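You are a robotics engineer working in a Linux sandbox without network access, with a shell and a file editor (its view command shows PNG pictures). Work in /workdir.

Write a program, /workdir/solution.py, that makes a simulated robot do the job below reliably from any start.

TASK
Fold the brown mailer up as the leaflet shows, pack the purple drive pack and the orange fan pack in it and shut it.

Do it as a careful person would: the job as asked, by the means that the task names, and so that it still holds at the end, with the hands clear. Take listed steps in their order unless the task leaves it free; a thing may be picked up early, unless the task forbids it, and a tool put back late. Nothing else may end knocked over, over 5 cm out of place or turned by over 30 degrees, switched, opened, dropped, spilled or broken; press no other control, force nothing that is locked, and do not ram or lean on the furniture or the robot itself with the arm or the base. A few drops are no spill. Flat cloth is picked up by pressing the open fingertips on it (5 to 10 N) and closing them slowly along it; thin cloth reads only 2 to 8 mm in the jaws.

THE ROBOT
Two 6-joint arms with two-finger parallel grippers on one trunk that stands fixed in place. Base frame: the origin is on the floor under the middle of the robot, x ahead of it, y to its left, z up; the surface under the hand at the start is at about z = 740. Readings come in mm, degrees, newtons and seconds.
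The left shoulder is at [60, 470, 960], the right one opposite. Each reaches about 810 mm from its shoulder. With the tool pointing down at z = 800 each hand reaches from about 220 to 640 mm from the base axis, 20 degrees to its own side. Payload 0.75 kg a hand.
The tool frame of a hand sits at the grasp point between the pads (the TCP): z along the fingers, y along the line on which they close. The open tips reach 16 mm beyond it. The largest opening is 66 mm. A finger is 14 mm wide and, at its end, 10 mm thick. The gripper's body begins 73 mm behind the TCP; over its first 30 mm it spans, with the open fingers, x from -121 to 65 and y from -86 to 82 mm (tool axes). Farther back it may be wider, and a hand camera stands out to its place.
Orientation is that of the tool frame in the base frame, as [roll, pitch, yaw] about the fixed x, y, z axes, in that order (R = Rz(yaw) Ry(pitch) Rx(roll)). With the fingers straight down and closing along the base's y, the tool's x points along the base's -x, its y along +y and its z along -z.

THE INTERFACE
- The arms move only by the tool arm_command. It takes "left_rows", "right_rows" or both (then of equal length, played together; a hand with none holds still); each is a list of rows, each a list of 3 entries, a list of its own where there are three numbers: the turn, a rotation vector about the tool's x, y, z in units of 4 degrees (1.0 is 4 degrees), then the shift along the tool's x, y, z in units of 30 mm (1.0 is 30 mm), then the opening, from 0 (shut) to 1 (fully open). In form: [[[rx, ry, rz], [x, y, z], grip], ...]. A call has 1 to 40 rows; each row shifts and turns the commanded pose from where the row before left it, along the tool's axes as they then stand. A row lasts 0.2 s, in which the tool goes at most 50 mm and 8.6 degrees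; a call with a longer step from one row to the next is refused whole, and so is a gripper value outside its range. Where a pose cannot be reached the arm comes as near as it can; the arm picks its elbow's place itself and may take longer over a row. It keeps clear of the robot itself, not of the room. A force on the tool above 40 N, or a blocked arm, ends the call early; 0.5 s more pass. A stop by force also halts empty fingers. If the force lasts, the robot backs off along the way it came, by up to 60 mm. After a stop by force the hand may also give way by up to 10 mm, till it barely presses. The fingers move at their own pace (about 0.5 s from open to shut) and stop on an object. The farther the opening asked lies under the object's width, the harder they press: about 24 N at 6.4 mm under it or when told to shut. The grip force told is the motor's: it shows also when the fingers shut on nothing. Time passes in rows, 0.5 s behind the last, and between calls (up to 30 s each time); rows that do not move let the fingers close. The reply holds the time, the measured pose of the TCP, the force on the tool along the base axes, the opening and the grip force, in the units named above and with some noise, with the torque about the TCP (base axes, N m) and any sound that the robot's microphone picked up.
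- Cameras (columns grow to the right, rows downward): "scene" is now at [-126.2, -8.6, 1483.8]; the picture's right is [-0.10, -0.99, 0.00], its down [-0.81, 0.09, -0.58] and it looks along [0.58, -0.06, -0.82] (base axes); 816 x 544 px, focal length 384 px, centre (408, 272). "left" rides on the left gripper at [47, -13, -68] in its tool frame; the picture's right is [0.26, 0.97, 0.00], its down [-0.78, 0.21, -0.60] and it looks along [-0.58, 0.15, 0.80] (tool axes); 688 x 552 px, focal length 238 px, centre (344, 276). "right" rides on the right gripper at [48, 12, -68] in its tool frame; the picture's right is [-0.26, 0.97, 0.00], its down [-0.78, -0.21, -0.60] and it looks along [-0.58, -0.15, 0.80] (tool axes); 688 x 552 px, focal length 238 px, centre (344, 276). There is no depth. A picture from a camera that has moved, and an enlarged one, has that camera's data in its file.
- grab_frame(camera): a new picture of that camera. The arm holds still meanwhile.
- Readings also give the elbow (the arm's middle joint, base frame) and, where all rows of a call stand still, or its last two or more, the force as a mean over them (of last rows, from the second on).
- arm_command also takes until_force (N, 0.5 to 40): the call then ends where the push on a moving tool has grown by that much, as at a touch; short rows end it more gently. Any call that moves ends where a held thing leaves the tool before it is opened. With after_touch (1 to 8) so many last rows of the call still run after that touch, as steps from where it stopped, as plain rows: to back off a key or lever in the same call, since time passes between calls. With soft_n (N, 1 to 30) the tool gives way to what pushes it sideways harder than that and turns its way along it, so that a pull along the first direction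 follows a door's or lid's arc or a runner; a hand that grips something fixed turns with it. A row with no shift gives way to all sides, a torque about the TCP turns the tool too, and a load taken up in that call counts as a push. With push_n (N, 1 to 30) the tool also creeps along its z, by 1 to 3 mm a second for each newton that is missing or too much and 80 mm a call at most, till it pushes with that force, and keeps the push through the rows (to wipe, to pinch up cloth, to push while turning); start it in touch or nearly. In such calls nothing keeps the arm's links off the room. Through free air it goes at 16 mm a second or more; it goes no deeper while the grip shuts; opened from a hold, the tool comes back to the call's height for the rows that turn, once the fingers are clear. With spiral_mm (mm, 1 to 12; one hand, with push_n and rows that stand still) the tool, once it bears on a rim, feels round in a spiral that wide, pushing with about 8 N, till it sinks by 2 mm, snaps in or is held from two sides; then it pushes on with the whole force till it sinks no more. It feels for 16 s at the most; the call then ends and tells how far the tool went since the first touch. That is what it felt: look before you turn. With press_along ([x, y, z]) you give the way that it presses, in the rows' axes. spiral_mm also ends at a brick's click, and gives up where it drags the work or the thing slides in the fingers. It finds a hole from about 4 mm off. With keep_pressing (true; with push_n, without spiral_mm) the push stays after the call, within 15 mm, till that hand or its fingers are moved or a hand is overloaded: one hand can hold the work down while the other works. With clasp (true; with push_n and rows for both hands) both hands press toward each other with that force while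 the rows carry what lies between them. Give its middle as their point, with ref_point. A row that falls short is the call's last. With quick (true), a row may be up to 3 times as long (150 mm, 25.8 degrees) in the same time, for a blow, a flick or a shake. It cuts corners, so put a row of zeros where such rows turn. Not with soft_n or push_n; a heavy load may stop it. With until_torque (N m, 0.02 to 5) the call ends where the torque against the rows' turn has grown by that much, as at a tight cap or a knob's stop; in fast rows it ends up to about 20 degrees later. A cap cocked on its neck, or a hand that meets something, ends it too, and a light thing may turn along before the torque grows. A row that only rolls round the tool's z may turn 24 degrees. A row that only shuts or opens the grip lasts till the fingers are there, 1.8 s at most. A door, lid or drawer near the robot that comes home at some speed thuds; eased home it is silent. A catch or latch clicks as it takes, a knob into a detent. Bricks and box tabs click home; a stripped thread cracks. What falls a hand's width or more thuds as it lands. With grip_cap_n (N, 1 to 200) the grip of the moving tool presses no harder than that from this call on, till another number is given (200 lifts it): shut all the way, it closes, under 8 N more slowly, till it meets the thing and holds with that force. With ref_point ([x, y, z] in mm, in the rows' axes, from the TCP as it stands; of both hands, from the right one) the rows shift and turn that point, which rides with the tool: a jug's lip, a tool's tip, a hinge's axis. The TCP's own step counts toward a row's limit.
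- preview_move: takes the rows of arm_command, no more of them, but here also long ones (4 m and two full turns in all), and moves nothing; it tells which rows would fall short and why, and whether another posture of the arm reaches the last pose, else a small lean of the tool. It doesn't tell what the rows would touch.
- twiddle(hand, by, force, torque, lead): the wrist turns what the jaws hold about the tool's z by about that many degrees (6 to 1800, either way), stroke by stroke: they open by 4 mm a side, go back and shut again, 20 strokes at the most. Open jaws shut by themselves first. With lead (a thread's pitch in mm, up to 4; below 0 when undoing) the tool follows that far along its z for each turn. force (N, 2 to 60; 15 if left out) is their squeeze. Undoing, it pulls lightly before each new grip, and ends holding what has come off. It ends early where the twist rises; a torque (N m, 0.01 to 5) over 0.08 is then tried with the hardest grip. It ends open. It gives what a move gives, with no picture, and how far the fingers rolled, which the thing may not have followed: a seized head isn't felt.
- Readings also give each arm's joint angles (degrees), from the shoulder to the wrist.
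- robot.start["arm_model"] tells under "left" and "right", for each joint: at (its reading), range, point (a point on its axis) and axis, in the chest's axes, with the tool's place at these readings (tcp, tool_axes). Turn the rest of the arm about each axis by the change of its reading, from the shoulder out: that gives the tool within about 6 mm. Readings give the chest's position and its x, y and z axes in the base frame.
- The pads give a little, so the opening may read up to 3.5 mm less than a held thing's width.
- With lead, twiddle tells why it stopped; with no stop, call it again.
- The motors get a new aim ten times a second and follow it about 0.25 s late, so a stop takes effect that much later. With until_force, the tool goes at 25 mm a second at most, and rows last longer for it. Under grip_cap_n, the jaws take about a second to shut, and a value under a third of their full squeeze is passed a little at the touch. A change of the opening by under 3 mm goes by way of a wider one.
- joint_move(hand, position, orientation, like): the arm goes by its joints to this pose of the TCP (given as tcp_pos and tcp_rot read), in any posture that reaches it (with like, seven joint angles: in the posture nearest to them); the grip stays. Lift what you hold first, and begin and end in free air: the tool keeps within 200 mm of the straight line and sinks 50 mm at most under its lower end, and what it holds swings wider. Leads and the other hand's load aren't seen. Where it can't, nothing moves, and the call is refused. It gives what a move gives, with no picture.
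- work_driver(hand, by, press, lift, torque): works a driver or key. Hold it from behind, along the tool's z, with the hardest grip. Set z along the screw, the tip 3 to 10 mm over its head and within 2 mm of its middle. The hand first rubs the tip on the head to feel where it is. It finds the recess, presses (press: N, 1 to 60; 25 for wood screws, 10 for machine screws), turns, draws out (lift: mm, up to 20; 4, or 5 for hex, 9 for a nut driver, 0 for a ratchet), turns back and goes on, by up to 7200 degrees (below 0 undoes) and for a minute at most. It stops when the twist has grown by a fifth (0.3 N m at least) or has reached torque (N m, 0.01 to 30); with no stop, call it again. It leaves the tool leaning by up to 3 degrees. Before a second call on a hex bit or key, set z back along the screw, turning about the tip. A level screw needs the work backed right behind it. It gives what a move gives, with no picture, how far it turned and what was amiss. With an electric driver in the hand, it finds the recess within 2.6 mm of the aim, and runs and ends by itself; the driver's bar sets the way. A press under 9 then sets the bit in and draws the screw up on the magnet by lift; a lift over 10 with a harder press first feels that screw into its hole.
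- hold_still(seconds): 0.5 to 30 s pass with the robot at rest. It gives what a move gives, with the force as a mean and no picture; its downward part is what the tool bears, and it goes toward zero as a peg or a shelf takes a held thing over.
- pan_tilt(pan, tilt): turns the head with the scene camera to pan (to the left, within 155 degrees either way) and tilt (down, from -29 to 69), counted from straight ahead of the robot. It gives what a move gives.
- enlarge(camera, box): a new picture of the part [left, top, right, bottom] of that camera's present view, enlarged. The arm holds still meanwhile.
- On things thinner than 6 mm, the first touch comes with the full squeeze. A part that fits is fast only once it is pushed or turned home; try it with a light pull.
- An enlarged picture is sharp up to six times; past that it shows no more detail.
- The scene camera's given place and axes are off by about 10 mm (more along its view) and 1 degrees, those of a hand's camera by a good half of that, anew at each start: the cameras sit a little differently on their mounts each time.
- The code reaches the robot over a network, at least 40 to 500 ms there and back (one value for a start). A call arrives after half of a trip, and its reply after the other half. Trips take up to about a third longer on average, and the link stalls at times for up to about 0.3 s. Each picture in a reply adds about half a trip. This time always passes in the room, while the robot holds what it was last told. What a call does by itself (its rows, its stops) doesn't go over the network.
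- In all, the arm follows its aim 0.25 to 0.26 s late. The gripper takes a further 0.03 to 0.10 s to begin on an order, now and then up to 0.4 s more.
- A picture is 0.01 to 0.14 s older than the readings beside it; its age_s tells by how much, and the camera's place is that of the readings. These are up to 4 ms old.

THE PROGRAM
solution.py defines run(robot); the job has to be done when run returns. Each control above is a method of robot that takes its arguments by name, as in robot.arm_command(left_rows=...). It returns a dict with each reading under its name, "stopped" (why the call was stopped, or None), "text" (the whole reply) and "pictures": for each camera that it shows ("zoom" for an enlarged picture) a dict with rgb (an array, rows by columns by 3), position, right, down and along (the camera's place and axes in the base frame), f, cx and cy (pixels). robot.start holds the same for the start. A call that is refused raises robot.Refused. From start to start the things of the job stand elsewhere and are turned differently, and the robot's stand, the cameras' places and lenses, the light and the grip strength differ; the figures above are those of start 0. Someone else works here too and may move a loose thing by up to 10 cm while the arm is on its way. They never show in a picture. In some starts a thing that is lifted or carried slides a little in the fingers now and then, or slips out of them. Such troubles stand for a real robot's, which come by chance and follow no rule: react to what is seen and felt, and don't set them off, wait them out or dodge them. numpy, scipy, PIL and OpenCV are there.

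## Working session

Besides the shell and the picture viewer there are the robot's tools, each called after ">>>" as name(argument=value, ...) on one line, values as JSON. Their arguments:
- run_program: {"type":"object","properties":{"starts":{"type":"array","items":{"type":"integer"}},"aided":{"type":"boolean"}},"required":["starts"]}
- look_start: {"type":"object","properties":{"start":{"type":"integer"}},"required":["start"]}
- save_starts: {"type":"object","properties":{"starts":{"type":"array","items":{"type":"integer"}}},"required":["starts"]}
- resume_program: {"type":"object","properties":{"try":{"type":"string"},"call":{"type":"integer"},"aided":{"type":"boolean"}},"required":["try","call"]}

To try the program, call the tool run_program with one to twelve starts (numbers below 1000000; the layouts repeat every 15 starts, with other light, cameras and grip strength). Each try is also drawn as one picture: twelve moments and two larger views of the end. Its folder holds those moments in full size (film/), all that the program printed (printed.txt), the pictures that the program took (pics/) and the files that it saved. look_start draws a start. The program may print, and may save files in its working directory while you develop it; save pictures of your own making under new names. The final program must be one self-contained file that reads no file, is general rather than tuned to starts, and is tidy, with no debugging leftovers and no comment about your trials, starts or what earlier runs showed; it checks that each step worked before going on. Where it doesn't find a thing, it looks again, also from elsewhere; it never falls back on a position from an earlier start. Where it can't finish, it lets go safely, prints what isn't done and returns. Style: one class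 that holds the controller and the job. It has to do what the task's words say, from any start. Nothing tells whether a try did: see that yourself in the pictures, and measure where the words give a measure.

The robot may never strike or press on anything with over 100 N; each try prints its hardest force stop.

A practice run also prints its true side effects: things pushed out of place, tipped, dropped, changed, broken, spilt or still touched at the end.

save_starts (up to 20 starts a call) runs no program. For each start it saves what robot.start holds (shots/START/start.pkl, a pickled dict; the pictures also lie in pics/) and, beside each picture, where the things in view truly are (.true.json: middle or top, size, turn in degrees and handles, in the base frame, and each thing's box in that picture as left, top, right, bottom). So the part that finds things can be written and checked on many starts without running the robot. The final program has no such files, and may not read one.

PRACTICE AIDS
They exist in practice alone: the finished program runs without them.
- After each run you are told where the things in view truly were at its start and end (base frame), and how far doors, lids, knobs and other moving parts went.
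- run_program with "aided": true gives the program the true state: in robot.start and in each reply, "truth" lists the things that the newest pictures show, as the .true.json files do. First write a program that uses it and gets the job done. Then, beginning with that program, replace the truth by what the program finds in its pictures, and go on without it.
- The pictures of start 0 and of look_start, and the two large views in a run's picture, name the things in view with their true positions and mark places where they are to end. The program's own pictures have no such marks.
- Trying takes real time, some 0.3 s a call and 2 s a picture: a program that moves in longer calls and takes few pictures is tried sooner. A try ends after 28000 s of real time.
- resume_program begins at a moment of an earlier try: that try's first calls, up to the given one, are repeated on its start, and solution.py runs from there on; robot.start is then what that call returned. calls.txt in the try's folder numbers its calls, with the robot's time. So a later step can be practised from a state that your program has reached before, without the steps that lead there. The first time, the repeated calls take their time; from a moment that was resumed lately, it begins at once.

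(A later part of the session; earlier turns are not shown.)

```bash
cd /workdir; sed -n '/^== fold_ear_right_back/,$p' runs/054_start9/log.txt | cut -c1-200 | head -60; for s in 4 1; do sed -n '/^== raise_back/,/^== fold_ear_right_front/p' runs/054_start$s/log.txt | cut -c1-170 | tail -28; done
```

```text
== fold_ear_right_back call 148 t=434
#152 v45 left 0.64/102 NOFIT pose[380.3  31.4   3.3] d[0. 0. 0.] | base[ 4 -1  1] -0 
#153 v46 scene 0.91/406 pose[380.3  31.3   3.3] d[-0. -0.  0.] | base[ 4 -1  1] -0 | EST lid=-14
#153 v47 left 0.62/103 pose[380.7  32.    3.1] d[ 0.4  0.7 -0.1] | base[ 3 -1  1] -0 
#154 l[ 83  68 104] e[ 1.1 -1.2 -0. ] F[0 1 0] w30.0 | 
#155 l[ 83  68 104] e[ 1.8 -0.5  1.2] F[-1  0  2] w1.5 | base[ 3 -1  1] 1 B=77 lid=-14
#156 l[ 83  68 104] e[ 1.7 -0.6  0.9] F[-1 -1  5] w1.5 | base[ 3 -1  1] -0 Lw=0
#157 l[ 69  68 107] e[ 1.8 -0.5  1.1] F[ 2 -1 11] w1.5 | base[ 3 -1  1] -0 B=89 lid=-23
#161 v48 right 0.83/71 pose[380.2  33.3   3.9] d[-0.5  1.3  0.7] | base[ 4 -3  1] -1 
#162 r[  75 -126   13] e[-1.5  2.3 -4.4] F[2 2 0] w0.1 | 
#163 r[ 28 -67  13] e[  9.6 -11.3  -2.5] F[ -7 -19   6] w0.1 H[15 15 -5][ 4 16 6] | base[-15  14  16] 2 tilt12 B=55 lid=23 Rfe=-3 Rbe=170 Ro=4
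#165 r[  14 -154   60] e[-2.   1.7 -6. ] F[ 3  2 -1] w0.1 H[ 2 3 -7][1 0 5] | base[-34   7  18] -2 tilt14 B=59 lid=21 Rfe=-7 Rbe=101
#168 v49 scene 0.38/410 NOFIT pose[380.2  33.3   3.9] d[0. 0. 0.] | base[-35   7  18] -2 tilt14 | EST B=89 lid=-20 Rbe=85
   scan right back ear 85 -> 104
#168 v50 scene 0.38/410 NOFIT pose[380.2  33.3   3.9] d[0. 0. 0.] | base[-35   7  18] -2 tilt14 | EST B=89 lid=-20
#169 v51 scene 0.46/406 NOFIT pose[380.2  33.3   3.9] d[0. 0. 0.] | base[-35   7  18] -2 tilt14 | EST B=89 lid=-20
#169 v52 scene 0.46/406 NOFIT pose[380.2  33.3   3.9] d[0. 0. 0.] | base[-35   7  18] -2 tilt14 | EST B=89 lid=-20
#170 v53 scene 0.76/415 pose[355.1  40.7   0. ] d[ 2.1 -1.3  0. ] | base[-10  -4  18] 2 tilt14 | EST F=110 B=78 lid=-14 Lw=-9 Rbe=95
#171 v54 scene 0.55/423 pose[354.   41.   -0.2] d[-1.1  0.3 -0.3] | base[-9 -4 18] 2 tilt14 | EST F=112 B=71 lid=-4 Lw=-7 Rbe=96
#172 v55 scene 0.56/424 NOFIT pose[354.   41.   -0.2] d[0. 0. 0.] | base[-9 -4 18] 2 tilt14 | EST F=112 B=71 lid=-4 Lw=-7 Rbe=96
#172 v56 scene 0.56/424 NOFIT pose[354.   41.   -0.2] d[0. 0. 0.] | base[-9 -4 18] 2 tilt14 | EST F=112 B=71 lid=-4 Lw=-7 Rbe=96
   !! Failed: 172 the mailer does not look as it should
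#173 l[ 91  63 107] e[-1.5 -0.5 -1.8] F[-1  0  0] w1.5 | base[-2 -6  4] 2 tilt2 lid=8
#174 l[ 91  63 107] e[ 0.9  0.3 -1.4] F[ 2  0 -2] w41.3 | base[-1 -6  1] 2 B=62 lid=3
#175 l[ 90  83 112] e[-0.5  0.4 -3.4] F[-1  1  0] w41.3 | base[-1 -6  1] 2
#176 l[ 85 163 112] e[ 0.5 -0.  -3.3] F[ 1  0 -2] w41.3 | 
== end call 181 t=529
#153 l[158 150  30] e[-1.3 -0.8 -1.7] F[-1  1 -1] w0.0 | base[-2  0  1] -1 Lw=25
#154 l[158 140  32] e[ 0.2 -0.1 -1.3] F[-1  0  0] w36.3 | base[-2  0  1] -1
#155 l[158 103  17] e[ 1.1  0.1 -0.3] F[ 3 -1 -1] w18.4 | base[-2  0  1] -1 Lw=32
#156 l[158 103  17] e[-0.4 -1.7  1.8] F[-2  0  0] w1.3 | base[-2  0  1] 0 Lw=45
#161 v43 right 0.88/99 pose[346.9  44.4  -0.3] d[-0.7  1.   0. ] | base[-1 -1  1] 0 
#162 r[ -5 -30   8] e[-1.4  0.5  2.9] F[0 0 0] w0.0 | base[-1  0  1] 0
#163 r[ -5 -30   7] e[-1.3 -1.6 -2.5] F[ 4  6 13] w0.0 | 
#164 l[ 49 110 110] e[2.8 0.3 1.8] F[ 1 -2  2] w1.3 H[-2 -1 -2][ 3 6 12] | base[-2  0  1] 1 B=82 lid=8 Lw=-0
#165 l[ 49 110 110] e[2.  0.2 1.8] F[2 1 2] w1.3 | base[-2  0  1] 1
#166 l[ 49 110 110] e[2.6 0.1 1.6] F[ 3 -1  7] w1.3 | 
#170 l[ -3 108  83] e[-0.4 -0.3  6.8] F[-5  2  9] w1.3 | base[-3 -1  2] 0 tilt1 B=144 lid=-42 Lbe=-6 Lw=-24
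#172 l[ 50 110 108] e[1.5 0.2 1.6] F[1 0 2] w1.3 | base[-2  1  3] -3 tilt1 B=102 lid=-24 Lbe=-1 Lw=4
#173 l[ 68 110 108] e[ 1.3 -0.5  1.9] F[ 2 -1  1] w1.3 | base[-1  1  3] -3 tilt1 B=90 lid=-19
#174 l[ 68 110 108] e[ 1.  -0.4  1.9] F[ 2 -1  0] w40.2 | base[-1  0  1] -3 B=83
#175 l[ 68 165 108] e[-1.4  0.2 -1.9] F[-1  0  0] w40.2 | base[-1  0  1] -3
#179 v44 scene 0.89/405 pose[347.5  44.5  -2.6] d[ 0.6  0.1 -2.3] | base[-1 -1  1] -0 
== fold_ear_right_back call 179 t=479
#182 v45 left 0.79/77 pose[347.2  44.3  -2.7] d[-0.2 -0.2 -0.1] | base[-1  0  1] -0 | EST Lw=7
#183 l[ 81  68 104] e[-0.9 -0.8  0.8] F[ 0  0 -2] w29.5 | 
#184 l[ 81  68 104] e[ 0.1 -0.5  1.2] F[ 0  1 -1] w1.7 | base[-1  1  1] -0 Lw=-0
#185 l[ 81  68 104] e[ 1.2 -0.4  0.6] F[0 0 4] w1.7 | base[-1  1  1] -0
#186 l[ 69  68 107] e[ 0.4 -0.1  0.4] F[ 2 -1 10] w1.7 | base[0 1 1] -0 B=92 lid=-25
#189 v46 right 0.86/107 pose[348.3  43.4  -2.2] d[ 1.1 -0.9  0.5] | base[-2  2  1] -1 | EST lid=-20 Lw=7
#190 r[  75 -126   13] e[-0.4 -1.9 -0.4] F[ 0  0 -1] w0.0 H[0 0 0][ 1 0 11] | 
#191 r[ 28 -67  13] e[-0.3 -4.5 -3.9] F[-1 -2 -2] w0.0 | base[-1  2  1] 0 Rbe=157 Rw=-3
#193 r[  13 -154   60] e[-1.4 -1.3 -2.6] F[ 0  0 -1] w0.0 | base[-1  2  1] 0 Rbe=93 Rw=-1
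#196 v47 scene 0.89/410 pose[348.7  45.   -2. ] d[0.4 1.6 0.2] | base[-2  0  1] -0 | EST Lw=5
== fold_ear_right_front call 196 t=544
#99 r[ 158 -103   17] e[ 1.1 -0.1 -2.1] F[ 4  1 -2] w18.0 | base[1 4 1] 1 Rw=33
#100 r[ 158 -103   17] e[-1.2  1.  -0.6] F[-1  1  2] w0.9 | base[0 4 1] 1 Rw=45
#105 v30 left 0.88/98 pose[363.  -37.1   0.6] d[ 0.6  1.2 -0.1] | base[2 4 1] 0 
#106 l[-5 30  8] e[ 2.6  0.5 -0.4] F[0 0 0] w0.2 | 
#107 l[-5 30  7] e[ 0.1  3.1 -3. ] F[ 1 -2 13] w0.2 | base[2 5 1] 0
#108 r[  49 -110  111] e[ 4.2 -1.4 -0.4] F[ 2 -3  0] w0.8 H[ 0 3 -3][ 2 -2 14] | base[1 5 1] -1 B=80 lid=10 Rw=0
#109 r[  48 -110  111] e[ 2.9 -1.4 -0.4] F[1 0 2] w0.8 | base[1 5 1] -1
#110 r[  49 -110  111] e[ 2.5 -1.3 -0.5] F[ 2 -1  8] w0.8 | 
#114 r[  -3 -108   83] e[0.1 0.1 4.2] F[ 0 -1  8] w0.8 | base[1 7 2] 1 B=145 lid=-43 Rbe=-7 Rw=-22
#116 r[  50 -110  108] e[1.5 0.9 0.5] F[ 1 -1  3] w0.8 | base[5 7 2] 1 tilt1 B=100 lid=-23 Rbe=-1 Rw=3
#117 r[  68 -110  108] e[0.1 0.2 0. ] F[0 0 1] w0.8 | base[8 7 1] -1 B=89 lid=-18 Rw=-0
#118 r[  68 -110  108] e[-0.4  0.1 -0.2] F[0 0 1] w39.6 | base[8 7 1] -1 B=83
#119 r[  68 -165  108] e[-0.2 -0.3 -3.2] F[ 1  0 -2] w39.6 | base[8 7 1] -1
#123 v31 scene 0.86/407 pose[370.9 -32.9  -0.8] d[ 7.9  4.2 -1.4] | base[0 3 1] 1 
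== fold_ear_right_back call 123 t=367
#127 v32 left 0.66/105 NOFIT pose[370.9 -32.9  -0.8] d[0. 0. 0.] | base[0 3 1] 1 
#128 v33 scene 0.86/408 pose[370.9 -32.9  -0.8] d[-0.  0.  0.] | base[0 3 1] 1 
#128 v34 left 0.65/105 pose[371.3 -31.4  -1. ] d[ 0.4  1.5 -0.2] | base[0 1 1] 1 
#129 l[ 78  68 105] e[-0.2  0.6  0. ] F[-2  2  0] w29.9 | 
#130 l[ 78  68 105] e[-0.1 -0.1 -1.1] F[ 1 -1 -1] w1.5 | base[0 1 1] -0
#131 l[ 78  68 105] e[-0.4 -0.1 -1. ] F[ 0 -1  4] w1.5 | base[0 2 1] -0
#132 l[ 69  68 107] e[-1.6  0.1 -1.3] F[ 1 -2  9] w1.5 | base[1 2 1] -0 B=92 lid=-25
#135 v35 right 0.83/100 pose[370.1 -33.4  -0.7] d[-1.3 -2.   0.3] | base[1 4 1] -0 | EST lid=-20
#136 r[  75 -126   13] e[-0.4 -1.4  0.4] F[-1  0  0] w0.0 H[-2 0 -1][ 1 -1 10] | 
#137 r[ 28 -67  13] e[-0.3 -2.7 -1.5] F[-1 -1  0] w0.0 | base[1 4 1] -0 Rbe=155
#139 r[  13 -154   60] e[ 1.2 -0.1 -1.1] F[1 0 0] w0.0 | base[2 4 1] -0 Rbe=91
#142 v36 scene 0.86/413 pose[371.4 -30.7  -1.1] d[ 1.3  2.7 -0.4] | base[1 2 1] 1 
== fold_ear_right_front call 142 t=435
```

```bash
cd /workdir; sed -n '/^== fold_side_left/,/^== fold_side_right++ /p' runs/054_start1/log.txt | cut -c1-165 | head -125
```

```text
== fold_side_left call 187 t=609
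#190 v46 left 0.90/73 pose[371.2 -28.4  -2.9] d[-0.3  0.4  0.2] | base[1 1 1] -0 
#191 l[  0 228   5] e[ 0.4  1.2 -1.9] F[ 0  0 -1] w0.0 | 
#192 l[  0 228   4] e[-0.3  0.7 -1. ] F[-3  2  2] w0.0 | 
#193 l[  0 222   4] e[-0.5 -1.6 -0.8] F[-3  7  1] w0.0 | 
#194 l[  0 195  42] e[1.4 0.3 0.2] F[1 2 1] w0.0 | base[1 0 1] -0 Lt=17 Li=38
#195 l[  0 170  62] e[-0.4 -0.2 -0.9] F[ 0  1 -1] w0.0 | base[1 0 1] -0 Lo=10 Li=55
#196 l[  0 145  79] e[-0.8 -1.7 -0.2] F[ 2 -1 -1] w0.0 | base[1 0 1] -0 Lo=30 Li=57
#197 l[  0 115  88] e[ 0.  -2.4  0.2] F[ 0 -2  0] w0.0 | base[1 0 2] -0 tilt1 Lo=51
#198 l[  0 100  88] e[-1.  -1.4 -0.1] F[ 1 -1  0] w0.0 | base[1 0 1] -0 B=85 Lo=60
#199 l[  0 140  95] e[ 0.5 -1.6 -1.8] F[ 1 -1  0] w0.0 | base[1 0 2] -0 tilt1 lid=-18 Lo=46 Lt=11 Li=42
#200 l[  0 210  85] e[ 0.9 -0.2 -1.4] F[ 2 -1  0] w0.0 | base[1 0 1] -0 Lo=27 Lt=7 Li=31
#201 l[  0 210  25] e[ 0.4 -1.2 -0.7] F[-1  2  0] w0.0 | base[1 0 1] -0
#202 l[  0 175  28] e[-0.4 -0.8 -0.4] F[ 0 -1  0] w0.0 | base[1 0 1] -0 Lo=32
#203 l[  0 150  38] e[-0.   0.1  0.6] F[ 0 -1  0] w0.0 | base[1 0 1] -0 Lo=45 Lt=10 Li=38
#204 l[  0 128  45] e[-0.3 -0.1 -1.3] F[-2  2 -2] w0.0 | base[1 0 1] -0 Lo=64 Lt=8 Li=31
#205 l[  0 112  48] e[ 0.6  0.9 -0.4] F[ 0  2 -1] w0.0 | base[1 0 1] -0 Lfe=88 Lo=80
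#206 l[  0 110  60] e[-0.1  0.4  0.7] F[-2  3 -1] w0.0 | base[1 0 3] -0 tilt2 Lo=84
#207 l[  0 106  71] e[-0.8 -0.6 -0. ] F[0 0 0] w0.0 | base[1 0 2] -0 tilt1
#208 l[ 0 99 71] e[-1.3 -1.3  1.7] F[-2  2  0] w0.0 | base[1 0 1] -0 Lo=88
#209 l[ 0 96 66] e[-0.7 -2.3  4. ] F[0 0 1] w0.0 | base[1 0 1] -0 Lt=14 Li=47
#210 l[ 0 95 62] e[ 0.6 -2.7  3.8] F[0 3 2] w0.0 | base[1 0 1] -0 Lt=18 Li=62
#211 l[ 0 95 61] e[ 0.4  3.3 -1.8] F[-1  4  5] w0.0 | base[1 0 1] -0 Lo=76 Lt=71 Li=36
#212 l[ 0 92 58] e[ 0.4 -2.4 -0.2] F[ 3  2 18] w0.0 | base[0 0 1] -0 F=84 Lfe=112 Lo=85 Lt=92 Li=5
#213 l[ 0 92 58] e[ 0.2 -0.7  0.2] F[ 1  3 16] w0.0 | base[0 0 1] -0 Lfe=107 Lt=88 Li=12
#215 l[ 0 92 58] e[-0.1 -1.1  0.5] F[ 2 -3  5] w0.0 | base[0 0 1] -0 Lt=84 Li=19
#216 l[ 0 90 67] e[ 0.2 -0.6 -3. ] F[ 2 -2 -1] w0.0 | base[0 1 1] -0 Lfe=88 Lo=80 Lt=61 Li=30
#217 l[  0 119  65] e[-1.5  1.1 -2.2] F[-1  2  0] w65.6 | base[0 1 1] -0 Lfe=85 Lo=60 Lt=66 Li=38
#218 l[  0 115  47] e[-1.  -0.7  0. ] F[0 0 1] w61.5 | base[0 1 1] -0 Lfe=87 Lt=71 Li=42
#219 l[ 0 99 50] e[ 0.8  0.5 -0.5] F[0 1 1] w46.2 | base[0 1 1] -0 Lo=65 Lt=69
#220 l[ 0 84 50] e[ 1.  -0.1  0.2] F[0 2 1] w46.3 | base[0 1 1] -0 Lo=78 Lt=66 Li=40
#221 l[ 0 82 39] e[ 1.8 -0.3  0.6] F[ 2 -1  1] w33.0 | base[0 1 1] -0 Lfe=89 Lo=87 Lt=71 Li=54
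#222 l[ 0 87 30] e[ 1.3 -1.4  1.1] F[ 2 -3  0] w22.0 | base[0 0 1] -0 Lbe=89 Lt=91 Li=58
#223 l[ 0 86 22] e[-0.3 -1.3 -0.2] F[ 3 -4  0] w27.5 | base[0 1 1] -0 Lt=94
#224 l[ 0 87 18] e[-1.4 -0.5  0.9] F[-1  1  0] w26.3 | base[0 1 1] -0 Li=64
#225 l[ 0 94 18] e[-2.  -3.6 -0.9] F[ 0 -3 -1] w21.2 | base[0 1 1] -0 Li=73
#226 l[ 0 94 18] e[-0.6 -1.3 -0.9] F[ 0 -2  3] w5.3 | base[1 1 1] -0 Lo=90 Lt=71 Li=109
#227 l[ 0 94 18] e[-0.7 -1.2 -0.8] F[-2  1  0] w6.4 | base[1 1 1] -0
   !! 228 heard: click
#228 l[ 0 94 12] e[-0.5 -1.   0.1] F[ 1 -3 10] w6.4 | base[1 1 1] -0 Lt=90 Li=90
#229 l[ 0 94 12] e[-0.8 -1.  -0. ] F[-2  0  5] w6.4 | base[1 1 1] -0
#230 l[ 0 94 12] e[-0.7 -0.2 -0.4] F[-1  2 -1] w22.2 | 
#231 l[  0  94 100] e[-1.   0.7 -2. ] F[-1 -1  0] w22.2 | 
#234 v47 scene 0.82/377 pose[371.9 -28.1  -3.9] d[ 0.6  0.3 -1. ] | base[-1  1  1] 1 | EST Rw=-4
== fold_side_right call 234 t=731
#235 r[ 68 -68 108] e[-0.8  0.2 -3.4] F[-2 -1  1] w1.4 | base[4 5 1] -1 lid=-14
#236 r[ 68 -68 108] e[-0.6  0.3 -3.2] F[0 0 0] w40.2 | base[4 5 1] -1 lid=-19
#237 r[  68 -165  108] e[-1.4 -1.2 -6.6] F[ 0  0 -2] w40.2 | base[4 5 1] -1
#244 v48 left 0.65/138 NOFIT pose[371.9 -28.1  -3.9] d[0. 0. 0.] | base[4 5 1] -1 | EST Rw=-4
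#245 v49 scene 0.83/394 pose[375.9 -24.8  -6.2] d[ 4.   3.3 -2.3] | base[0 2 1] 1 
#245 v50 left 0.66/138 pose[375.9 -24.4  -6.2] d[ 0.1  0.5 -0. ] | base[0 1 1] 1 
#246 l[ 76  68 105] e[-1.1  0.5 -0. ] F[-1  0  0] w30.1 | 
#247 l[ 76  68 105] e[ 1.4 -0.1 -0.1] F[ 3 -1 -1] w1.5 | base[2 1 1] 1
#248 l[ 76  68 105] e[ 0.1  0.  -0.1] F[-1  0  5] w1.5 | base[1 1 1] 0
#249 l[ 69  68 107] e[ 0.7  0.3 -0.4] F[ 3 -2 11] w1.5 | base[1 1 1] 1 B=90 lid=-23
#252 v51 right 0.88/47 pose[377.9 -24.4  -5.8] d[ 2.  -0.   0.4] | base[-1  1  1] 1 
#253 r[   0 -228    5] e[ 1.2 -0.5  0.6] F[-2 -2 -1] w0.3 H[ 1 0 -1][ 2 -1 11] | 
#254 r[   0 -228    4] e[-0.6 -1.2 -2.2] F[0 1 5] w0.3 | 
#255 r[   0 -222    4] e[0.  9.7 0.8] F[ 1  1 -2] w0.3 | 
#256 r[   0 -195   42] e[-0.2  0.8 -1.2] F[ 0  1 -1] w0.3 | 
#257 r[   0 -170   62] e[-1.   2.4 -1.3] F[ 4  3 -1] w0.3 | 
#258 r[   0 -145   79] e[-0.4  2.6 -1.1] F[ 1  2 -1] w0.3 | 
#259 r[   0 -115   88] e[-1.3  0.9  1.4] F[1 0 0] w0.3 | 
#260 r[   0 -100   88] e[-2.2  1.3 -1. ] F[ 0  0 -1] w0.3 | 
#261 r[   0 -140   95] e[-1.7 -0.3 -3.5] F[ 0  0 -1] w0.3 | base[-2  1  1] 1
#262 r[   0 -210   85] e[-1.2  1.  -1.8] F[1 0 0] w0.3 | 
#263 r[   0 -210   25] e[ 1.   0.8 -0.7] F[0 0 1] w0.3 | 
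#264 r[   0 -175   28] e[-0.2  0.7 -0.2] F[-1 -1  0] w0.3 | 
#265 r[   0 -150   38] e[-0.2  1.5  0.4] F[0 0 0] w0.3 | 
#266 r[   0 -128   45] e[-1.2  2.6  0.7] F[0 1 0] w0.3 | 
#267 r[   0 -112   48] e[-1.7  1.2  0.6] F[-1 -2  1] w0.3 | 
#268 r[   0 -110   60] e[-0.   2.8  0.4] F[2 2 0] w0.3 | 
#269 r[   0 -106   71] e[-2.5  2.5  1.5] F[-1 -2  0] w0.3 | 
#270 r[  0 -99  71] e[-2.1  0.7  0.3] F[-1 -1 -1] w0.3 | 
#271 r[  0 -96  66] e[-2.2  2.6  1.6] F[0 1 1] w0.3 | 
#272 r[  0 -95  62] e[-1.7  0.7  0.4] F[-1 -1  0] w0.3 | 
#273 r[  0 -95  61] e[ -4.4  -5.6 -12.5] F[ 1 -1 -1] w0.3 | 
#274 r[  0 -92  58] e[ -5.7  -4.1 -17.1] F[3 0 3] w0.3 | base[-2  1  1] -0
#275 r[  0 -92  58] e[ -7.5  -7.9 -18.4] F[-2  0  7] w0.3 | base[-2  1  1] -0 Rfe=74
#277 r[  0 -92  58] e[-0.5 -0.3 -2.3] F[ 0 -1 -1] w0.3 | base[-2  1  1] -0
#278 r[  0 -90  67] e[-1.1 -0.8 -3.7] F[-1 -1 -1] w0.3 | 
#279 r[   0 -119   65] e[-0.7  0.3 -2.7] F[ 0  1 -1] w66.1 | 
#280 r[   0 -115   47] e[-2.1 -1.3 -3.2] F[-1  0 -2] w61.9 | 
#281 r[  0 -99  50] e[ 1.3 -0.6 -0.3] F[ 0  0 -1] w45.8 | 
#282 r[  0 -84  50] e[-0.1 -1.2 -0.2] F[ 0 -1  0] w45.8 | 
#283 r[  0 -82  39] e[-0.  -0.6 -0. ] F[ 0  0 -1] w32.5 | base[-2  1  1] -0 F=91
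#284 r[  0 -87  30] e[ 0.4  0.4 -1.1] F[-2 -2  0] w21.6 | base[-2  1  1] -0
#285 r[  0 -86  22] e[ 0.2  0.  -0. ] F[ 0  0 -2] w27.7 | base[-2  1  1] -0 Rfe=76
#286 r[  0 -87  18] e[ 0.1 -0.7  1.1] F[-1 -3  0] w26.4 | base[-3  1  1] -0
#287 r[  0 -94  18] e[-0.7 -0.5 -1.6] F[ 1  0 -1] w20.5 | base[-3  1  1] -0 Rfe=73
#288 r[  0 -94  18] e[-0.2 -0.3 -1.4] F[0 1 0] w0.8 | base[-3  1  1] -0 Rfe=85 Rbe=89
#289 r[  0 -94  18] e[ 0.3 -0.2 -1.4] F[ 2  2 -2] w3.7 | base[-3  1  1] -0
#290 r[  0 -94  12] e[ -3.2  -6.7 -10.4] F[2 2 6] w3.9 | base[-4  1  1] -0 Rfe=81 Rbe=80
#291 r[  0 -94  12] e[-2.9 -1.7 -5.3] F[1 1 0] w3.4 | base[-4  1  1] -0 Rfe=86 Rbe=86
#292 r[  0 -94  12] e[-2.9 -1.8 -5.3] F[ 1  2 -1] w21.3 | base[-4  1  1] -0 Rfe=81
#293 r[  0 -94 100] e[-1.7 -1.4 -1.7] F[0 1 0] w21.3 | base[-4  1  1] -0
#294 r[  0 -95  90] e[-0.  -0.9 -0.8] F[-1 -1  0] w0.0 | 
#295 r[  0 -95  64] e[-0.2 -0.4 -0.4] F[ 0  1 -1] w0.0 | 
#296 r[  0 -95  61] e[ -4.9  -5.7 -12.9] F[ 0 -1  0] w0.0 | 
#297 r[  0 -92  58] e[ -7.8  -3.6 -16.6] F[ 3 -1  5] w0.0 | base[-4  1  1] -0 Rfe=85
#298 r[  0 -92  58] e[ -6.9  -7.  -17.6] F[2 1 6] w0.0 | base[-4  1  1] -0 Rfe=80
#300 r[  0 -92  58] e[-0.5  0.9 -1.1] F[ 1  2 -1] w0.0 | base[-4  1  1] -0
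#301 r[  0 -90  67] e[-0.6  0.5 -2.5] F[ 0 -1 -1] w0.0 | 
   !! Failed: 301 the right tab did not click home
#302 r[ -2 -90  92] e[-2.3  0.8 -0.9] F[1 2 0] w0.0 | 
#303 r[ -9 -90 172] e[-1.3 -0.3 -0.3] F[ 0 -1 -1] w0.0 | 
#304 l[ 67  67 107] e[-0.2  0.3 -0.5] F[ 0 -1 -1] w1.6 | base[-2  0  3] 1 tilt2
#305 l[ 67  67 107] e[-1.6  0.1 -1.1] F[-1  1  0] w41.8 | base[-2  0  1] 1
#306 l[ 67  87 112] e[-1.3 -0.3 -4.1] F[ 0  0 -1] w41.8 | 
#307 l[ 68 167 112] e[-0.8 -0.1 -2.8] F[-1  0 -1] w41.8 | 
#314 v52 scene 0.78/345 pose[376.3 -25.   -6.1] d[-1.6 -0.6 -0.3] | base[0 1 1] 1 | EST Rfe=85 Ro=92 Rt=86 Ri=96
   scan right outer 92 -> 0
#314 v53 scene 0.77/392 pose[376.3 -25.1  -6.1] d[-0.  -0.1  0. ] | base[0 1 1] 1 | EST Rfe=85 Rt=86 Ri=94
== fold_side_right+ call 314 t=931
#318 v54 left 0.61/136 NOFIT pose[376.3 -25.1  -6.1] d[0. 0. 0.] | base[0 1 1] 1 | EST Rfe=85 Rt=86 Ri=94
#319 v55 scene 0.77/381 pose[376.2 -25.   -6.2] d[-0.1  0.1 -0. ] | base[0 1 1] 1 | EST Rfe=85 Rt=84 Ri=93
#319 v56 left 0.61/136 pose[376.4 -25.   -6.2] d[ 0.2  0.1 -0.1] | base[-1  1  1] 1 | EST Rfe=85 Rt=84 Ri=93
#320 l[ 67  68 107] e[ 0.2 -0.7 -0.5] F[ 0 -1  1] w29.8 | 
#321 l[ 67  68 107] e[ 1.2  0.  -0.1] F[2 0 0] w1.3 | base[0 1 2] 1 tilt1 lid=-20
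#322 l[ 67  68 107] e[-0.2 -0.3 -0.2] F[2 0 3] w1.3 | base[-1  1  1] 0
#323 l[ 69  68 107] e[ 0.9 -0.2 -1. ] F[ 5 -2 12] w1.6 | base[-1  1  1] 0 lid=-25
#326 v57 right 0.39/67 NOFIT pose[376.4 -25.   -6.2] d[0. 0. 0.] | base[-1  1  1] 0 | EST lid=-20 Rfe=85 Rt=84 Ri=93
#327 v58 scene 0.76/361 pose[376.8 -25.2  -6.3] d[ 0.3 -0.2 -0.1] | base[-1  1  1] 0 | EST Rfe=86 Rt=83 Ri=93
#327 v59 right 0.34/63 NOFIT pose[376.8 -25.2  -6.3] d[0. 0. 0.] | base[-1  1  1] 0 | EST Rfe=86 Rt=83 Ri=93
#328 r[   0 -228    5] e[ 1.   1.7 -0.5] F[1 1 0] w0.0 | 
```

```bash
cd /workdir; sed -n '/^== fold_side_right+ /,$p' runs/054_start1/log.txt | cut -c1-165 | grep -E "^==|!!|-22[0-9] |-195|v[0-9]+ |R[oti]=" | head -70;  sed -n '/^== fold_side_right call/,/^== pack_or/p' runs/054_start5/log.txt | cut -c1-165 | grep -E "^==|!!|-22[0-9] |-195|v[0-9]+ |R[oti]=" | head -70
```

```text
== fold_side_right+ call 314 t=931
#318 v54 left 0.61/136 NOFIT pose[376.3 -25.1  -6.1] d[0. 0. 0.] | base[0 1 1] 1 | EST Rfe=85 Rt=86 Ri=94
#319 v55 scene 0.77/381 pose[376.2 -25.   -6.2] d[-0.1  0.1 -0. ] | base[0 1 1] 1 | EST Rfe=85 Rt=84 Ri=93
#319 v56 left 0.61/136 pose[376.4 -25.   -6.2] d[ 0.2  0.1 -0.1] | base[-1  1  1] 1 | EST Rfe=85 Rt=84 Ri=93
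#326 v57 right 0.39/67 NOFIT pose[376.4 -25.   -6.2] d[0. 0. 0.] | base[-1  1  1] 0 | EST lid=-20 Rfe=85 Rt=84 Ri=93
#327 v58 scene 0.76/361 pose[376.8 -25.2  -6.3] d[ 0.3 -0.2 -0.1] | base[-1  1  1] 0 | EST Rfe=86 Rt=83 Ri=93
#327 v59 right 0.34/63 NOFIT pose[376.8 -25.2  -6.3] d[0. 0. 0.] | base[-1  1  1] 0 | EST Rfe=86 Rt=83 Ri=93
#328 r[   0 -228    5] e[ 1.   1.7 -0.5] F[1 1 0] w0.0 | 
#329 r[   0 -228    4] e[ 0.1  0.4 -1.4] F[-2 -2  2] w0.0 | 
#330 r[   0 -222    4] e[ 0.9 12.6  1.9] F[1 0 0] w0.0 | 
#331 r[   0 -195   42] e[ 0.6  2.1 -0.6] F[ 0  0 -1] w0.0 | 
   !! Failed: 376 the right tab did not click home
#389 v60 scene 0.78/346 pose[377.1 -26.   -6. ] d[ 0.4 -0.8  0.4] | base[-1  1  1] 1 | EST Rfe=87 Ro=92 Rt=87 Ri=100
#389 v61 scene 0.77/387 pose[377.1 -26.   -6. ] d[-0. -0. -0.] | base[-1  1  1] 1 | EST Rfe=88 Rt=88 Ri=97
== fold_side_right++ call 389 t=1113
#393 v62 left 0.61/137 NOFIT pose[377.1 -26.   -6. ] d[0. 0. 0.] | base[-1  1  1] 1 | EST Rfe=88 Rt=88 Ri=97
#394 v63 scene 0.78/385 pose[377.1 -26.   -6. ] d[-0. -0. -0.] | base[-1  1  1] 1 | EST Rfe=89 Rt=85 Ri=92
#394 v64 left 0.61/135 pose[377.2 -25.9  -6. ] d[ 0.1  0.1 -0.1] | base[-1  1  1] 1 | EST Rfe=89 Rt=85 Ri=92
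#401 v65 right 0.36/63 NOFIT pose[377.2 -25.9  -6. ] d[0. 0. 0.] | base[0 2 1] 0 | EST lid=-20 Rfe=89 Rt=85 Ri=92
#402 v66 scene 0.76/359 pose[377.8 -24.9  -6.4] d[ 0.5  1.  -0.3] | base[-1  1  1] 0 | EST Rfe=89 Rt=84 Ri=92
#402 v67 right 0.31/60 NOFIT pose[377.8 -24.9  -6.4] d[0. 0. 0.] | base[-1  1  1] 0 | EST Rfe=89 Rt=84 Ri=92
#403 r[   0 -228    5] e[1.  1.4 1. ] F[ 0 -1  0] w0.0 H[1 1 0][ 2 -1 10] | base[-1  2  1] 0
#404 r[   0 -228    4] e[-0.7 -1.1 -1.4] F[ 0 -2  3] w0.0 | 
#405 r[   0 -222    4] e[-0.6 13.6  2.9] F[ 1  0 -1] w0.0 | 
#406 r[   0 -195   42] e[-0.7  0.9  0.6] F[ 0  0 -2] w0.0 | 
   !! Failed: 451 the right tab did not click home
#464 v68 scene 0.77/348 pose[378.5 -28.   -5.9] d[ 0.7 -3.1  0.5] | base[-2  1  1] 1 | EST Rfe=89 Rbe=87 Ro=90 Rt=84 Ri=92
#464 v69 scene 0.77/376 pose[378.4 -28.   -5.9] d[-0. -0. -0.] | base[-2  1  1] 1 | EST Rfe=90 Rt=83 Ri=93
== fold_side_right+++ call 464 t=1297
#468 v70 left 0.63/136 NOFIT pose[378.4 -28.   -5.9] d[0. 0. 0.] | base[-2  1  1] 1 | EST Rfe=90 Rt=83 Ri=93
#469 v71 scene 0.76/376 pose[378.4 -28.   -6. ] d[-0. -0. -0.] | base[-2  1  1] 1 | EST Rfe=90 Rt=82 Ri=94
#469 v72 left 0.62/136 pose[378.5 -28.   -6. ] d[ 0.1  0.  -0.1] | base[-2  1  1] 1 | EST Rfe=90 Rt=82 Ri=94
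#476 v73 right 0.35/64 NOFIT pose[378.5 -28.   -6. ] d[0. 0. 0.] | base[-1  2  1] 0 | EST lid=-20 Rfe=90 Rt=82 Ri=94
#477 v74 scene 0.75/356 pose[379.1 -27.6  -6.4] d[ 0.6  0.3 -0.4] | base[-1  2  1] 0 | EST Rfe=89 Rt=81 Ri=95
#477 v75 right 0.33/63 NOFIT pose[379.1 -27.6  -6.4] d[0. 0. 0.] | base[-1  2  1] 0 | EST Rfe=89 Rt=81 Ri=95
#478 r[   0 -228    5] e[-1.3 -2.7 -1.6] F[0 0 0] w0.1 | 
#479 r[   0 -228    4] e[-1.4 -0.4 -1.4] F[-1  2  3] w0.1 | 
#480 r[   0 -222    4] e[-0.   5.5 -0.4] F[-3 -9  0] w0.1 H[3 2 0][ 0 3 12] | base[-2  4  2] 0 tilt1
#481 r[   0 -195   42] e[ 1.6 -1.   0.2] F[-1 -3  1] w0.1 | base[-1  5  1] 0 Rt=21 Ri=31
#482 r[   0 -170   62] e[-0.2 -0.4 -2.1] F[ 1 -1 -2] w0.1 | base[-1  5  1] 0 Ro=7 Ri=53
#483 r[   0 -145   79] e[-0.4 -0.9 -2.4] F[ 1  1 -1] w0.1 | base[-1  5  1] 0 Ro=24 Ri=57
#484 r[   0 -115   88] e[-0.3  1.8 -1.9] F[0 0 0] w0.1 | base[-1  5  1] 0 Rfe=83 Rbe=85 Ro=43 Ri=61
#485 r[   0 -100   88] e[-0.7 -0.3 -1.1] F[ 0 -1  0] w0.1 | base[-1  5  1] 0 Ro=51
#486 r[   0 -140   95] e[ 0.6  1.7 -1.3] F[1 1 0] w0.1 | base[-1  5  2] 0 tilt1 Ro=40 Rt=14 Ri=47
#487 r[   0 -210   85] e[ 1.1  1.8 -0.3] F[ 1  3 -1] w0.1 | base[-1  4  1] 0 Ro=22 Rt=9 Ri=34
#489 r[   0 -175   28] e[-0.1  0.3  0.2] F[0 1 1] w0.1 | base[-1  4  1] 0 Ro=27 Ri=36
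#490 r[   0 -150   38] e[ 0.7 -0.8  1.3] F[ 0 -1  0] w0.1 | base[-1  4  1] 0 Ro=39 Rt=12 Ri=43
#491 r[   0 -128   45] e[0.8 0.1 3.1] F[-2 -6  6] w0.1 | base[-1  4  1] 0 Rfe=85 Ro=54 Rt=84 Ri=30
#492 r[   0 -112   48] e[2.  3.4 8.5] F[-3 -3 11] w0.1 | base[-1  4  1] 0 Rfe=88 Rbe=88 Ro=75 Ri=22
#493 r[   0 -110   60] e[0.8 0.3 0.3] F[ 0 -2 -1] w0.1 | base[-1  4  1] 0 Ro=68 Rt=61 Ri=35
#494 r[   0 -106   71] e[-0.   0.9 -0.4] F[0 1 0] w0.1 | base[-1  4  1] 0 Rfe=85 Ro=54 Rt=56 Ri=38
#496 r[  0 -96  66] e[0.6 1.2 0.6] F[2 2 1] w0.1 | base[-1  4  1] 0 Rt=64 Ri=42
#497 r[  0 -95  62] e[0.6 1.4 2. ] F[ 0  2 -1] w0.1 | base[-1  4  1] 0 Ro=52 Rt=67 Ri=45
#498 r[  0 -95  61] e[ 0.1 -0.5 -2.5] F[2 1 8] w0.1 | base[-1  4  1] 0 Ro=48 Rt=69 Ri=49
#499 r[  0 -92  58] e[-0.2 -0.3 -0.2] F[ 1 -2 22] w0.1 | base[-1  4  1] 0 Rfe=103 Rbe=104 Ro=51
#500 r[  0 -92  58] e[ 0.  -0.3  0.2] F[ 0  0 19] w0.1 | base[-1  4  1] 0 Rfe=105 Rbe=107 Rt=66 Ri=51
#503 r[  0 -90  67] e[ 0.1 -1.6 -3.2] F[-1 -2 -1] w0.1 | base[-1  4  1] 0 Rfe=85 Rbe=91 Ri=46
#504 r[   0 -119   65] e[-0.6  0.  -2.2] F[0 0 0] w66.0 | base[-1  4  1] 0 Rfe=83 Ro=40 Rt=70
#505 r[   0 -115   47] e[ 0.8 -0.9  1.2] F[-1  0  1] w61.8 | base[-1  4  1] 0 Rfe=86 Rt=72 Ri=49
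#506 r[  0 -99  50] e[ 1.9 -5.7  3.1] F[ -4 -12  12] w46.7 | base[0 5 1] 0 Ro=52 Rt=68 Ri=46
#507 r[  0 -84  50] e[ 1.2  8.  15.9] F[-6 -4 14] w45.7 | base[0 5 1] 1 Rfe=89 Ro=86 Rt=46 Ri=34
   !! Failed: 507 the right fingers are caught on the side wall
#508 r[  0 -84  50] e[ 0.4 -2.7 -2.3] F[-1 -3 -1] w66.0 | base[0 5 1] 1 Rfe=86 Ro=60
#509 r[ -3 -90  73] e[-0.2 -1.5 -3.1] F[ 0  1 -1] w66.0 | base[0 5 1] 1 Ro=49
#514 l[ 67 168 112] e[ 0.2 -1.3 -2.2] F[ 0  0 -1] w41.4 | base[0 1 1] 1 Rfe=83 Ro=41
#521 v76 scene 0.82/363 pose[380.3 -28.4  -6.2] d[ 1.1 -0.8  0.3] | base[-1  1  1] 1 | EST Rfe=92 Rt=58 Ri=26
   !! Failed: 521 the right outer fold stands at 39 degrees
== end call 525 t=1451
== fold_side_right call 269 t=856
#279 v61 left 0.63/111 NOFIT pose[367.4  81.4  -7.2] d[0. 0. 0.] | base[2 4 1] -1 
#280 v62 scene 0.87/399 pose[369.3  82.9  -7.5] d[ 1.8  1.5 -0.3] | base[0 2 1] -1 
#280 v63 left 0.61/107 pose[369.5  81.8  -7.4] d[ 0.3 -1.1  0.1] | base[0 3 1] -1 
#287 v64 right 0.88/62 pose[369.8  80.9  -6.7] d[ 0.3 -0.9  0.6] | base[1 2 1] -0 
#288 r[   0 -228    5] e[0.5 3.2 1. ] F[1 3 0] w0.0 | 
#289 r[   0 -228    4] e[-0.2 -0.5 -0.2] F[1 1 5] w0.0 | 
#290 r[   0 -222    4] e[-1.1  2.   0.1] F[-1 -7  0] w0.0 | base[1 3 1] -0
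#291 r[   0 -195   42] e[1.  1.9 1.7] F[ 0 -2  1] w0.0 H[ 1 2 -2][ 1 1 11] | base[1 4 1] -0 Rt=12 Ri=48
#292 r[   0 -170   62] e[-0.3  1.3  1.5] F[0 1 0] w0.0 | base[1 4 1] -0 Ro=12 Ri=60
#293 r[   0 -145   79] e[0.1 3.  0.5] F[ 1  1 -1] w0.0 | base[1 4 1] -0 Ro=31 Ri=64
#294 r[   0 -115   88] e[-0.2  3.3  1. ] F[1 1 0] w0.0 | base[1 4 1] -0 Ro=53 Ri=62
#295 r[   0 -100   88] e[0.2 2.8 1.4] F[ 0 -1 -1] w0.0 | base[1 4 1] -0 Ro=62
#296 r[   0 -140   95] e[-0.6  1.9 -0.3] F[0 0 0] w0.0 | base[1 3 1] -0 Ro=47 Rt=5 Ri=47
#297 r[   0 -210   85] e[-0.4  2.3 -0.4] F[1 3 0] w0.0 | base[1 3 1] -0 Ro=28 Rt=1 Ri=34
#299 r[   0 -175   28] e[1.8 1.9 1.9] F[0 1 0] w0.0 | base[1 3 1] -0 Ro=34 Ri=36
#300 r[   0 -150   38] e[-0.6  1.9  1.5] F[0 0 0] w0.0 | base[1 3 1] -0 Ro=48 Rt=4 Ri=43
#301 r[   0 -128   45] e[1.4 1.2 0.5] F[0 0 0] w0.0 | base[1 3 1] -0 Rfe=86 Ro=66 Ri=35
#302 r[   0 -112   48] e[2.1 0.4 1.5] F[-1 -1  0] w0.0 | base[0 3 1] -0 Rfe=88 Ro=82 Rt=1
#303 r[   0 -110   60] e[1.4 0.9 0.8] F[1 3 1] w0.0 | base[0 3 1] -0 Ro=85
#304 r[   0 -106   71] e[ 1.  -0.   2.3] F[ 0 -1  0] w0.0 | base[0 3 1] -0 Ro=83
#305 r[  0 -99  71] e[1.2 2.2 2.1] F[-2 -5  0] w0.0 | base[0 3 1] -0 Ro=88 Rt=4 Ri=42
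#306 r[  0 -96  66] e[1.6 3.8 4.3] F[0 4 1] w0.0 | base[0 3 1] -0 Rt=9 Ri=58
#307 r[  0 -95  62] e[1.2 2.5 4.3] F[-1 -1  1] w0.0 | base[0 3 1] -0 Ro=85 Ri=73
#308 r[  0 -95  61] e[1.1 1.3 0.6] F[ 0 -4 12] w0.0 | base[0 3 1] -0 Ro=83 Rt=18 Ri=96
#309 r[  0 -92  58] e[0.9 2.7 0.1] F[ 2  2 19] w0.0 | base[0 3 1] -0 Rfe=90 Rt=81 Ri=30
#312 r[  0 -92  58] e[ 0.6 -0.8  2.9] F[-2 -4  0] w0.0 | base[0 3 1] -0 Ro=78 Rt=59 Ri=46
#313 r[  0 -90  67] e[ 1.6  0.3 -2.1] F[0 1 0] w0.0 | base[0 3 1] -0 Rfe=84 Ro=54 Rt=54 Ri=58
#314 r[   0 -119   65] e[-1.1 -0.1 -0. ] F[-1 -3 -1] w65.8 | base[0 3 1] -0 Ro=46 Rt=48 Ri=52
#315 r[   0 -115   47] e[ 0.1  0.3 -0.8] F[0 1 0] w62.3 | base[0 3 1] -0 Ro=40
#316 r[  0 -99  50] e[1.8 1.8 7.6] F[-1 -3  8] w57.4 | base[0 3 1] -0 Ro=60 Rt=5 Ri=80
#317 r[  0 -84  50] e[ 2.7  5.4 12.6] F[ 1  1 11] w57.0 | base[0 3 1] -0 Rfe=88 Ro=81 Rt=-24 Ri=92
   !! Failed: 317 the right fingers are caught on the side wall
#318 r[  0 -84  50] e[ 0.3 -1.  -1.7] F[ 0  1 -1] w66.1 | base[0 3 1] -0 Rfe=86 Ro=66 Rt=-2 Ri=52
#319 r[ -3 -90  73] e[-0.  -0.1 -1.8] F[ 0  0 -1] w66.1 | base[0 3 1] -0 Rt=-0
#324 l[ 70 168 112] e[-0.9 -0.3  0.8] F[ 0  1 -1] w42.0 | base[0 0 1] 1 Rfe=84 Ro=48
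#331 v65 scene 0.83/380 pose[369.6  78.9  -5.9] d[-0.2 -2.   0.8] | base[0 2 1] -0 | EST Ro=43 Rt=54 Ri=45
== fold_side_right+ call 331 t=1032
#335 v66 left 0.54/139 NOFIT pose[369.6  78.9  -5.9] d[0. 0. 0.] | base[0 2 1] -0 | EST Ro=43 Rt=54 Ri=45
#336 v67 scene 0.82/362 pose[369.6  78.9  -5.9] d[-0.  0. -0.] | base[0 2 1] -0 | EST Ro=43 Rt=53 Ri=47
#336 v68 left 0.53/140 NOFIT pose[369.6  78.9  -5.9] d[0. 0. 0.] | base[0 2 1] -0 | EST Ro=43 Rt=53 Ri=47
#343 v69 right 0.72/138 pose[370.2  78.8  -4.8] d[ 0.6 -0.1  1. ] | base[1 2 1] -1 | EST Rt=48
#347 r[   0 -128   45] e[-0.1 -0.7  0.7] F[-1 -1  0] w0.1 | base[1 2 1] -1 Rfe=86 Ro=65
#348 r[   0 -112   48] e[ 0.5 -2.5 -0.2] F[-1 -2 -1] w0.1 | base[1 2 1] -1 Rfe=88 Ro=80
#349 r[   0 -110   60] e[ 1.6 -1.9  1.1] F[ 1  1 -1] w0.1 | base[1 2 1] -1 Ro=84
#350 r[   0 -106   71] e[ 1.1 -0.8  1.8] F[1 1 0] w0.1 | base[1 2 1] -1 Ro=80 Rt=3
#351 r[  0 -99  71] e[ 0.7 -1.2  0.9] F[-1 -2 -1] w0.1 | base[1 2 1] -1 Rt=11 Ri=57
#352 r[  0 -96  66] e[ 0.8 -0.9  1.7] F[ 1 -1  0] w0.1 | base[1 2 1] -1 Rt=21 Ri=68
#353 r[  0 -95  62] e[1.3 0.4 3.8] F[0 0 0] w0.1 | base[1 2 1] -1 Rt=23 Ri=71
#354 r[  0 -95  61] e[ 0.4  0.6 -1. ] F[ 1  2 10] w0.1 | base[1 2 1] -1 Rfe=91 Ro=76 Rt=56 Ri=58
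#355 r[  0 -92  58] e[0.6 1.3 1.5] F[ 0 -3 17] w0.1 | base[1 2 1] -1 Rfe=101 Ro=79 Rt=74 Ri=36
#356 r[  0 -92  58] e[ 0.5 -0.6  1.4] F[-1 -5 16] w0.1 | base[1 2 1] -1 Rfe=95 Ro=77 Ri=38
#358 r[  0 -92  58] e[ 0.3 -0.3  1.9] F[-1 -2  3] w0.1 | base[1 2 1] -1 Rt=65 Ri=48
#359 r[  0 -90  67] e[-0.2 -1.6  0.4] F[-1 -4 -1] w0.1 | base[1 2 1] -1 Rfe=87 Ro=69 Rt=46 Ri=53
#360 r[   0 -119   65] e[-1.1 -0.5  0.5] F[-2 -3 -1] w66.1 | base[1 2 1] -1 Rfe=85 Ro=54 Ri=63
#361 r[   0 -115   47] e[0.6 2.1 1.3] F[0 3 1] w61.7 | base[1 2 1] -1 Rfe=88 Rt=49 Ri=68
#362 r[  0 -99  50] e[ 0.6 -0.3  1.9] F[ 0 -2  0] w45.7 | base[1 2 1] -1 Rfe=86 Ro=63 Rt=47
#363 r[  0 -84  50] e[ 0.7 -1.3  0.1] F[1 0 0] w45.8 | base[1 2 1] -1 Rfe=88 Ro=78 Ri=63
#364 r[  0 -82  39] e[2.5 0.  1.5] F[-1 -1  0] w32.8 | base[1 2 1] -1 Ro=88 Rt=55 Ri=72
#365 r[  0 -87  30] e[1.3 0.4 2. ] F[ 0 -1  0] w21.8 | base[1 3 1] -1 Rt=67 Ri=86
#366 r[  0 -86  22] e[ 1.3 -0.2  1.4] F[2 4 1] w27.7 | base[1 3 1] -1 Ri=90
#368 r[  0 -94  18] e[ 0.3 -0.7 -0.9] F[ 1  4 -1] w20.3 | base[1 2 1] -1 Rt=73 Ri=101
#369 r[  0 -94  18] e[-0.1 -0.3 -0.7] F[0 1 0] w5.7 | base[0 1 1] -0 Ri=108
   !! 371 heard: click
#371 r[  0 -94  12] e[-0.2 -0.5 -3.1] F[ 3  5 10] w6.1 | base[0 1 1] -0 Rt=92 Ri=88
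#377 v70 scene 0.85/327 pose[369.5  76.4  -4.6] d[-0.7 -2.4  0.2] | base[0 3 1] -0 
#384 v71 scene 0.88/350 pose[372.5  74.1  -3.3] d[ 3.  -2.3  1.4] | base[0 3 1] -1 
== pack_orange call 384 t=1172
```

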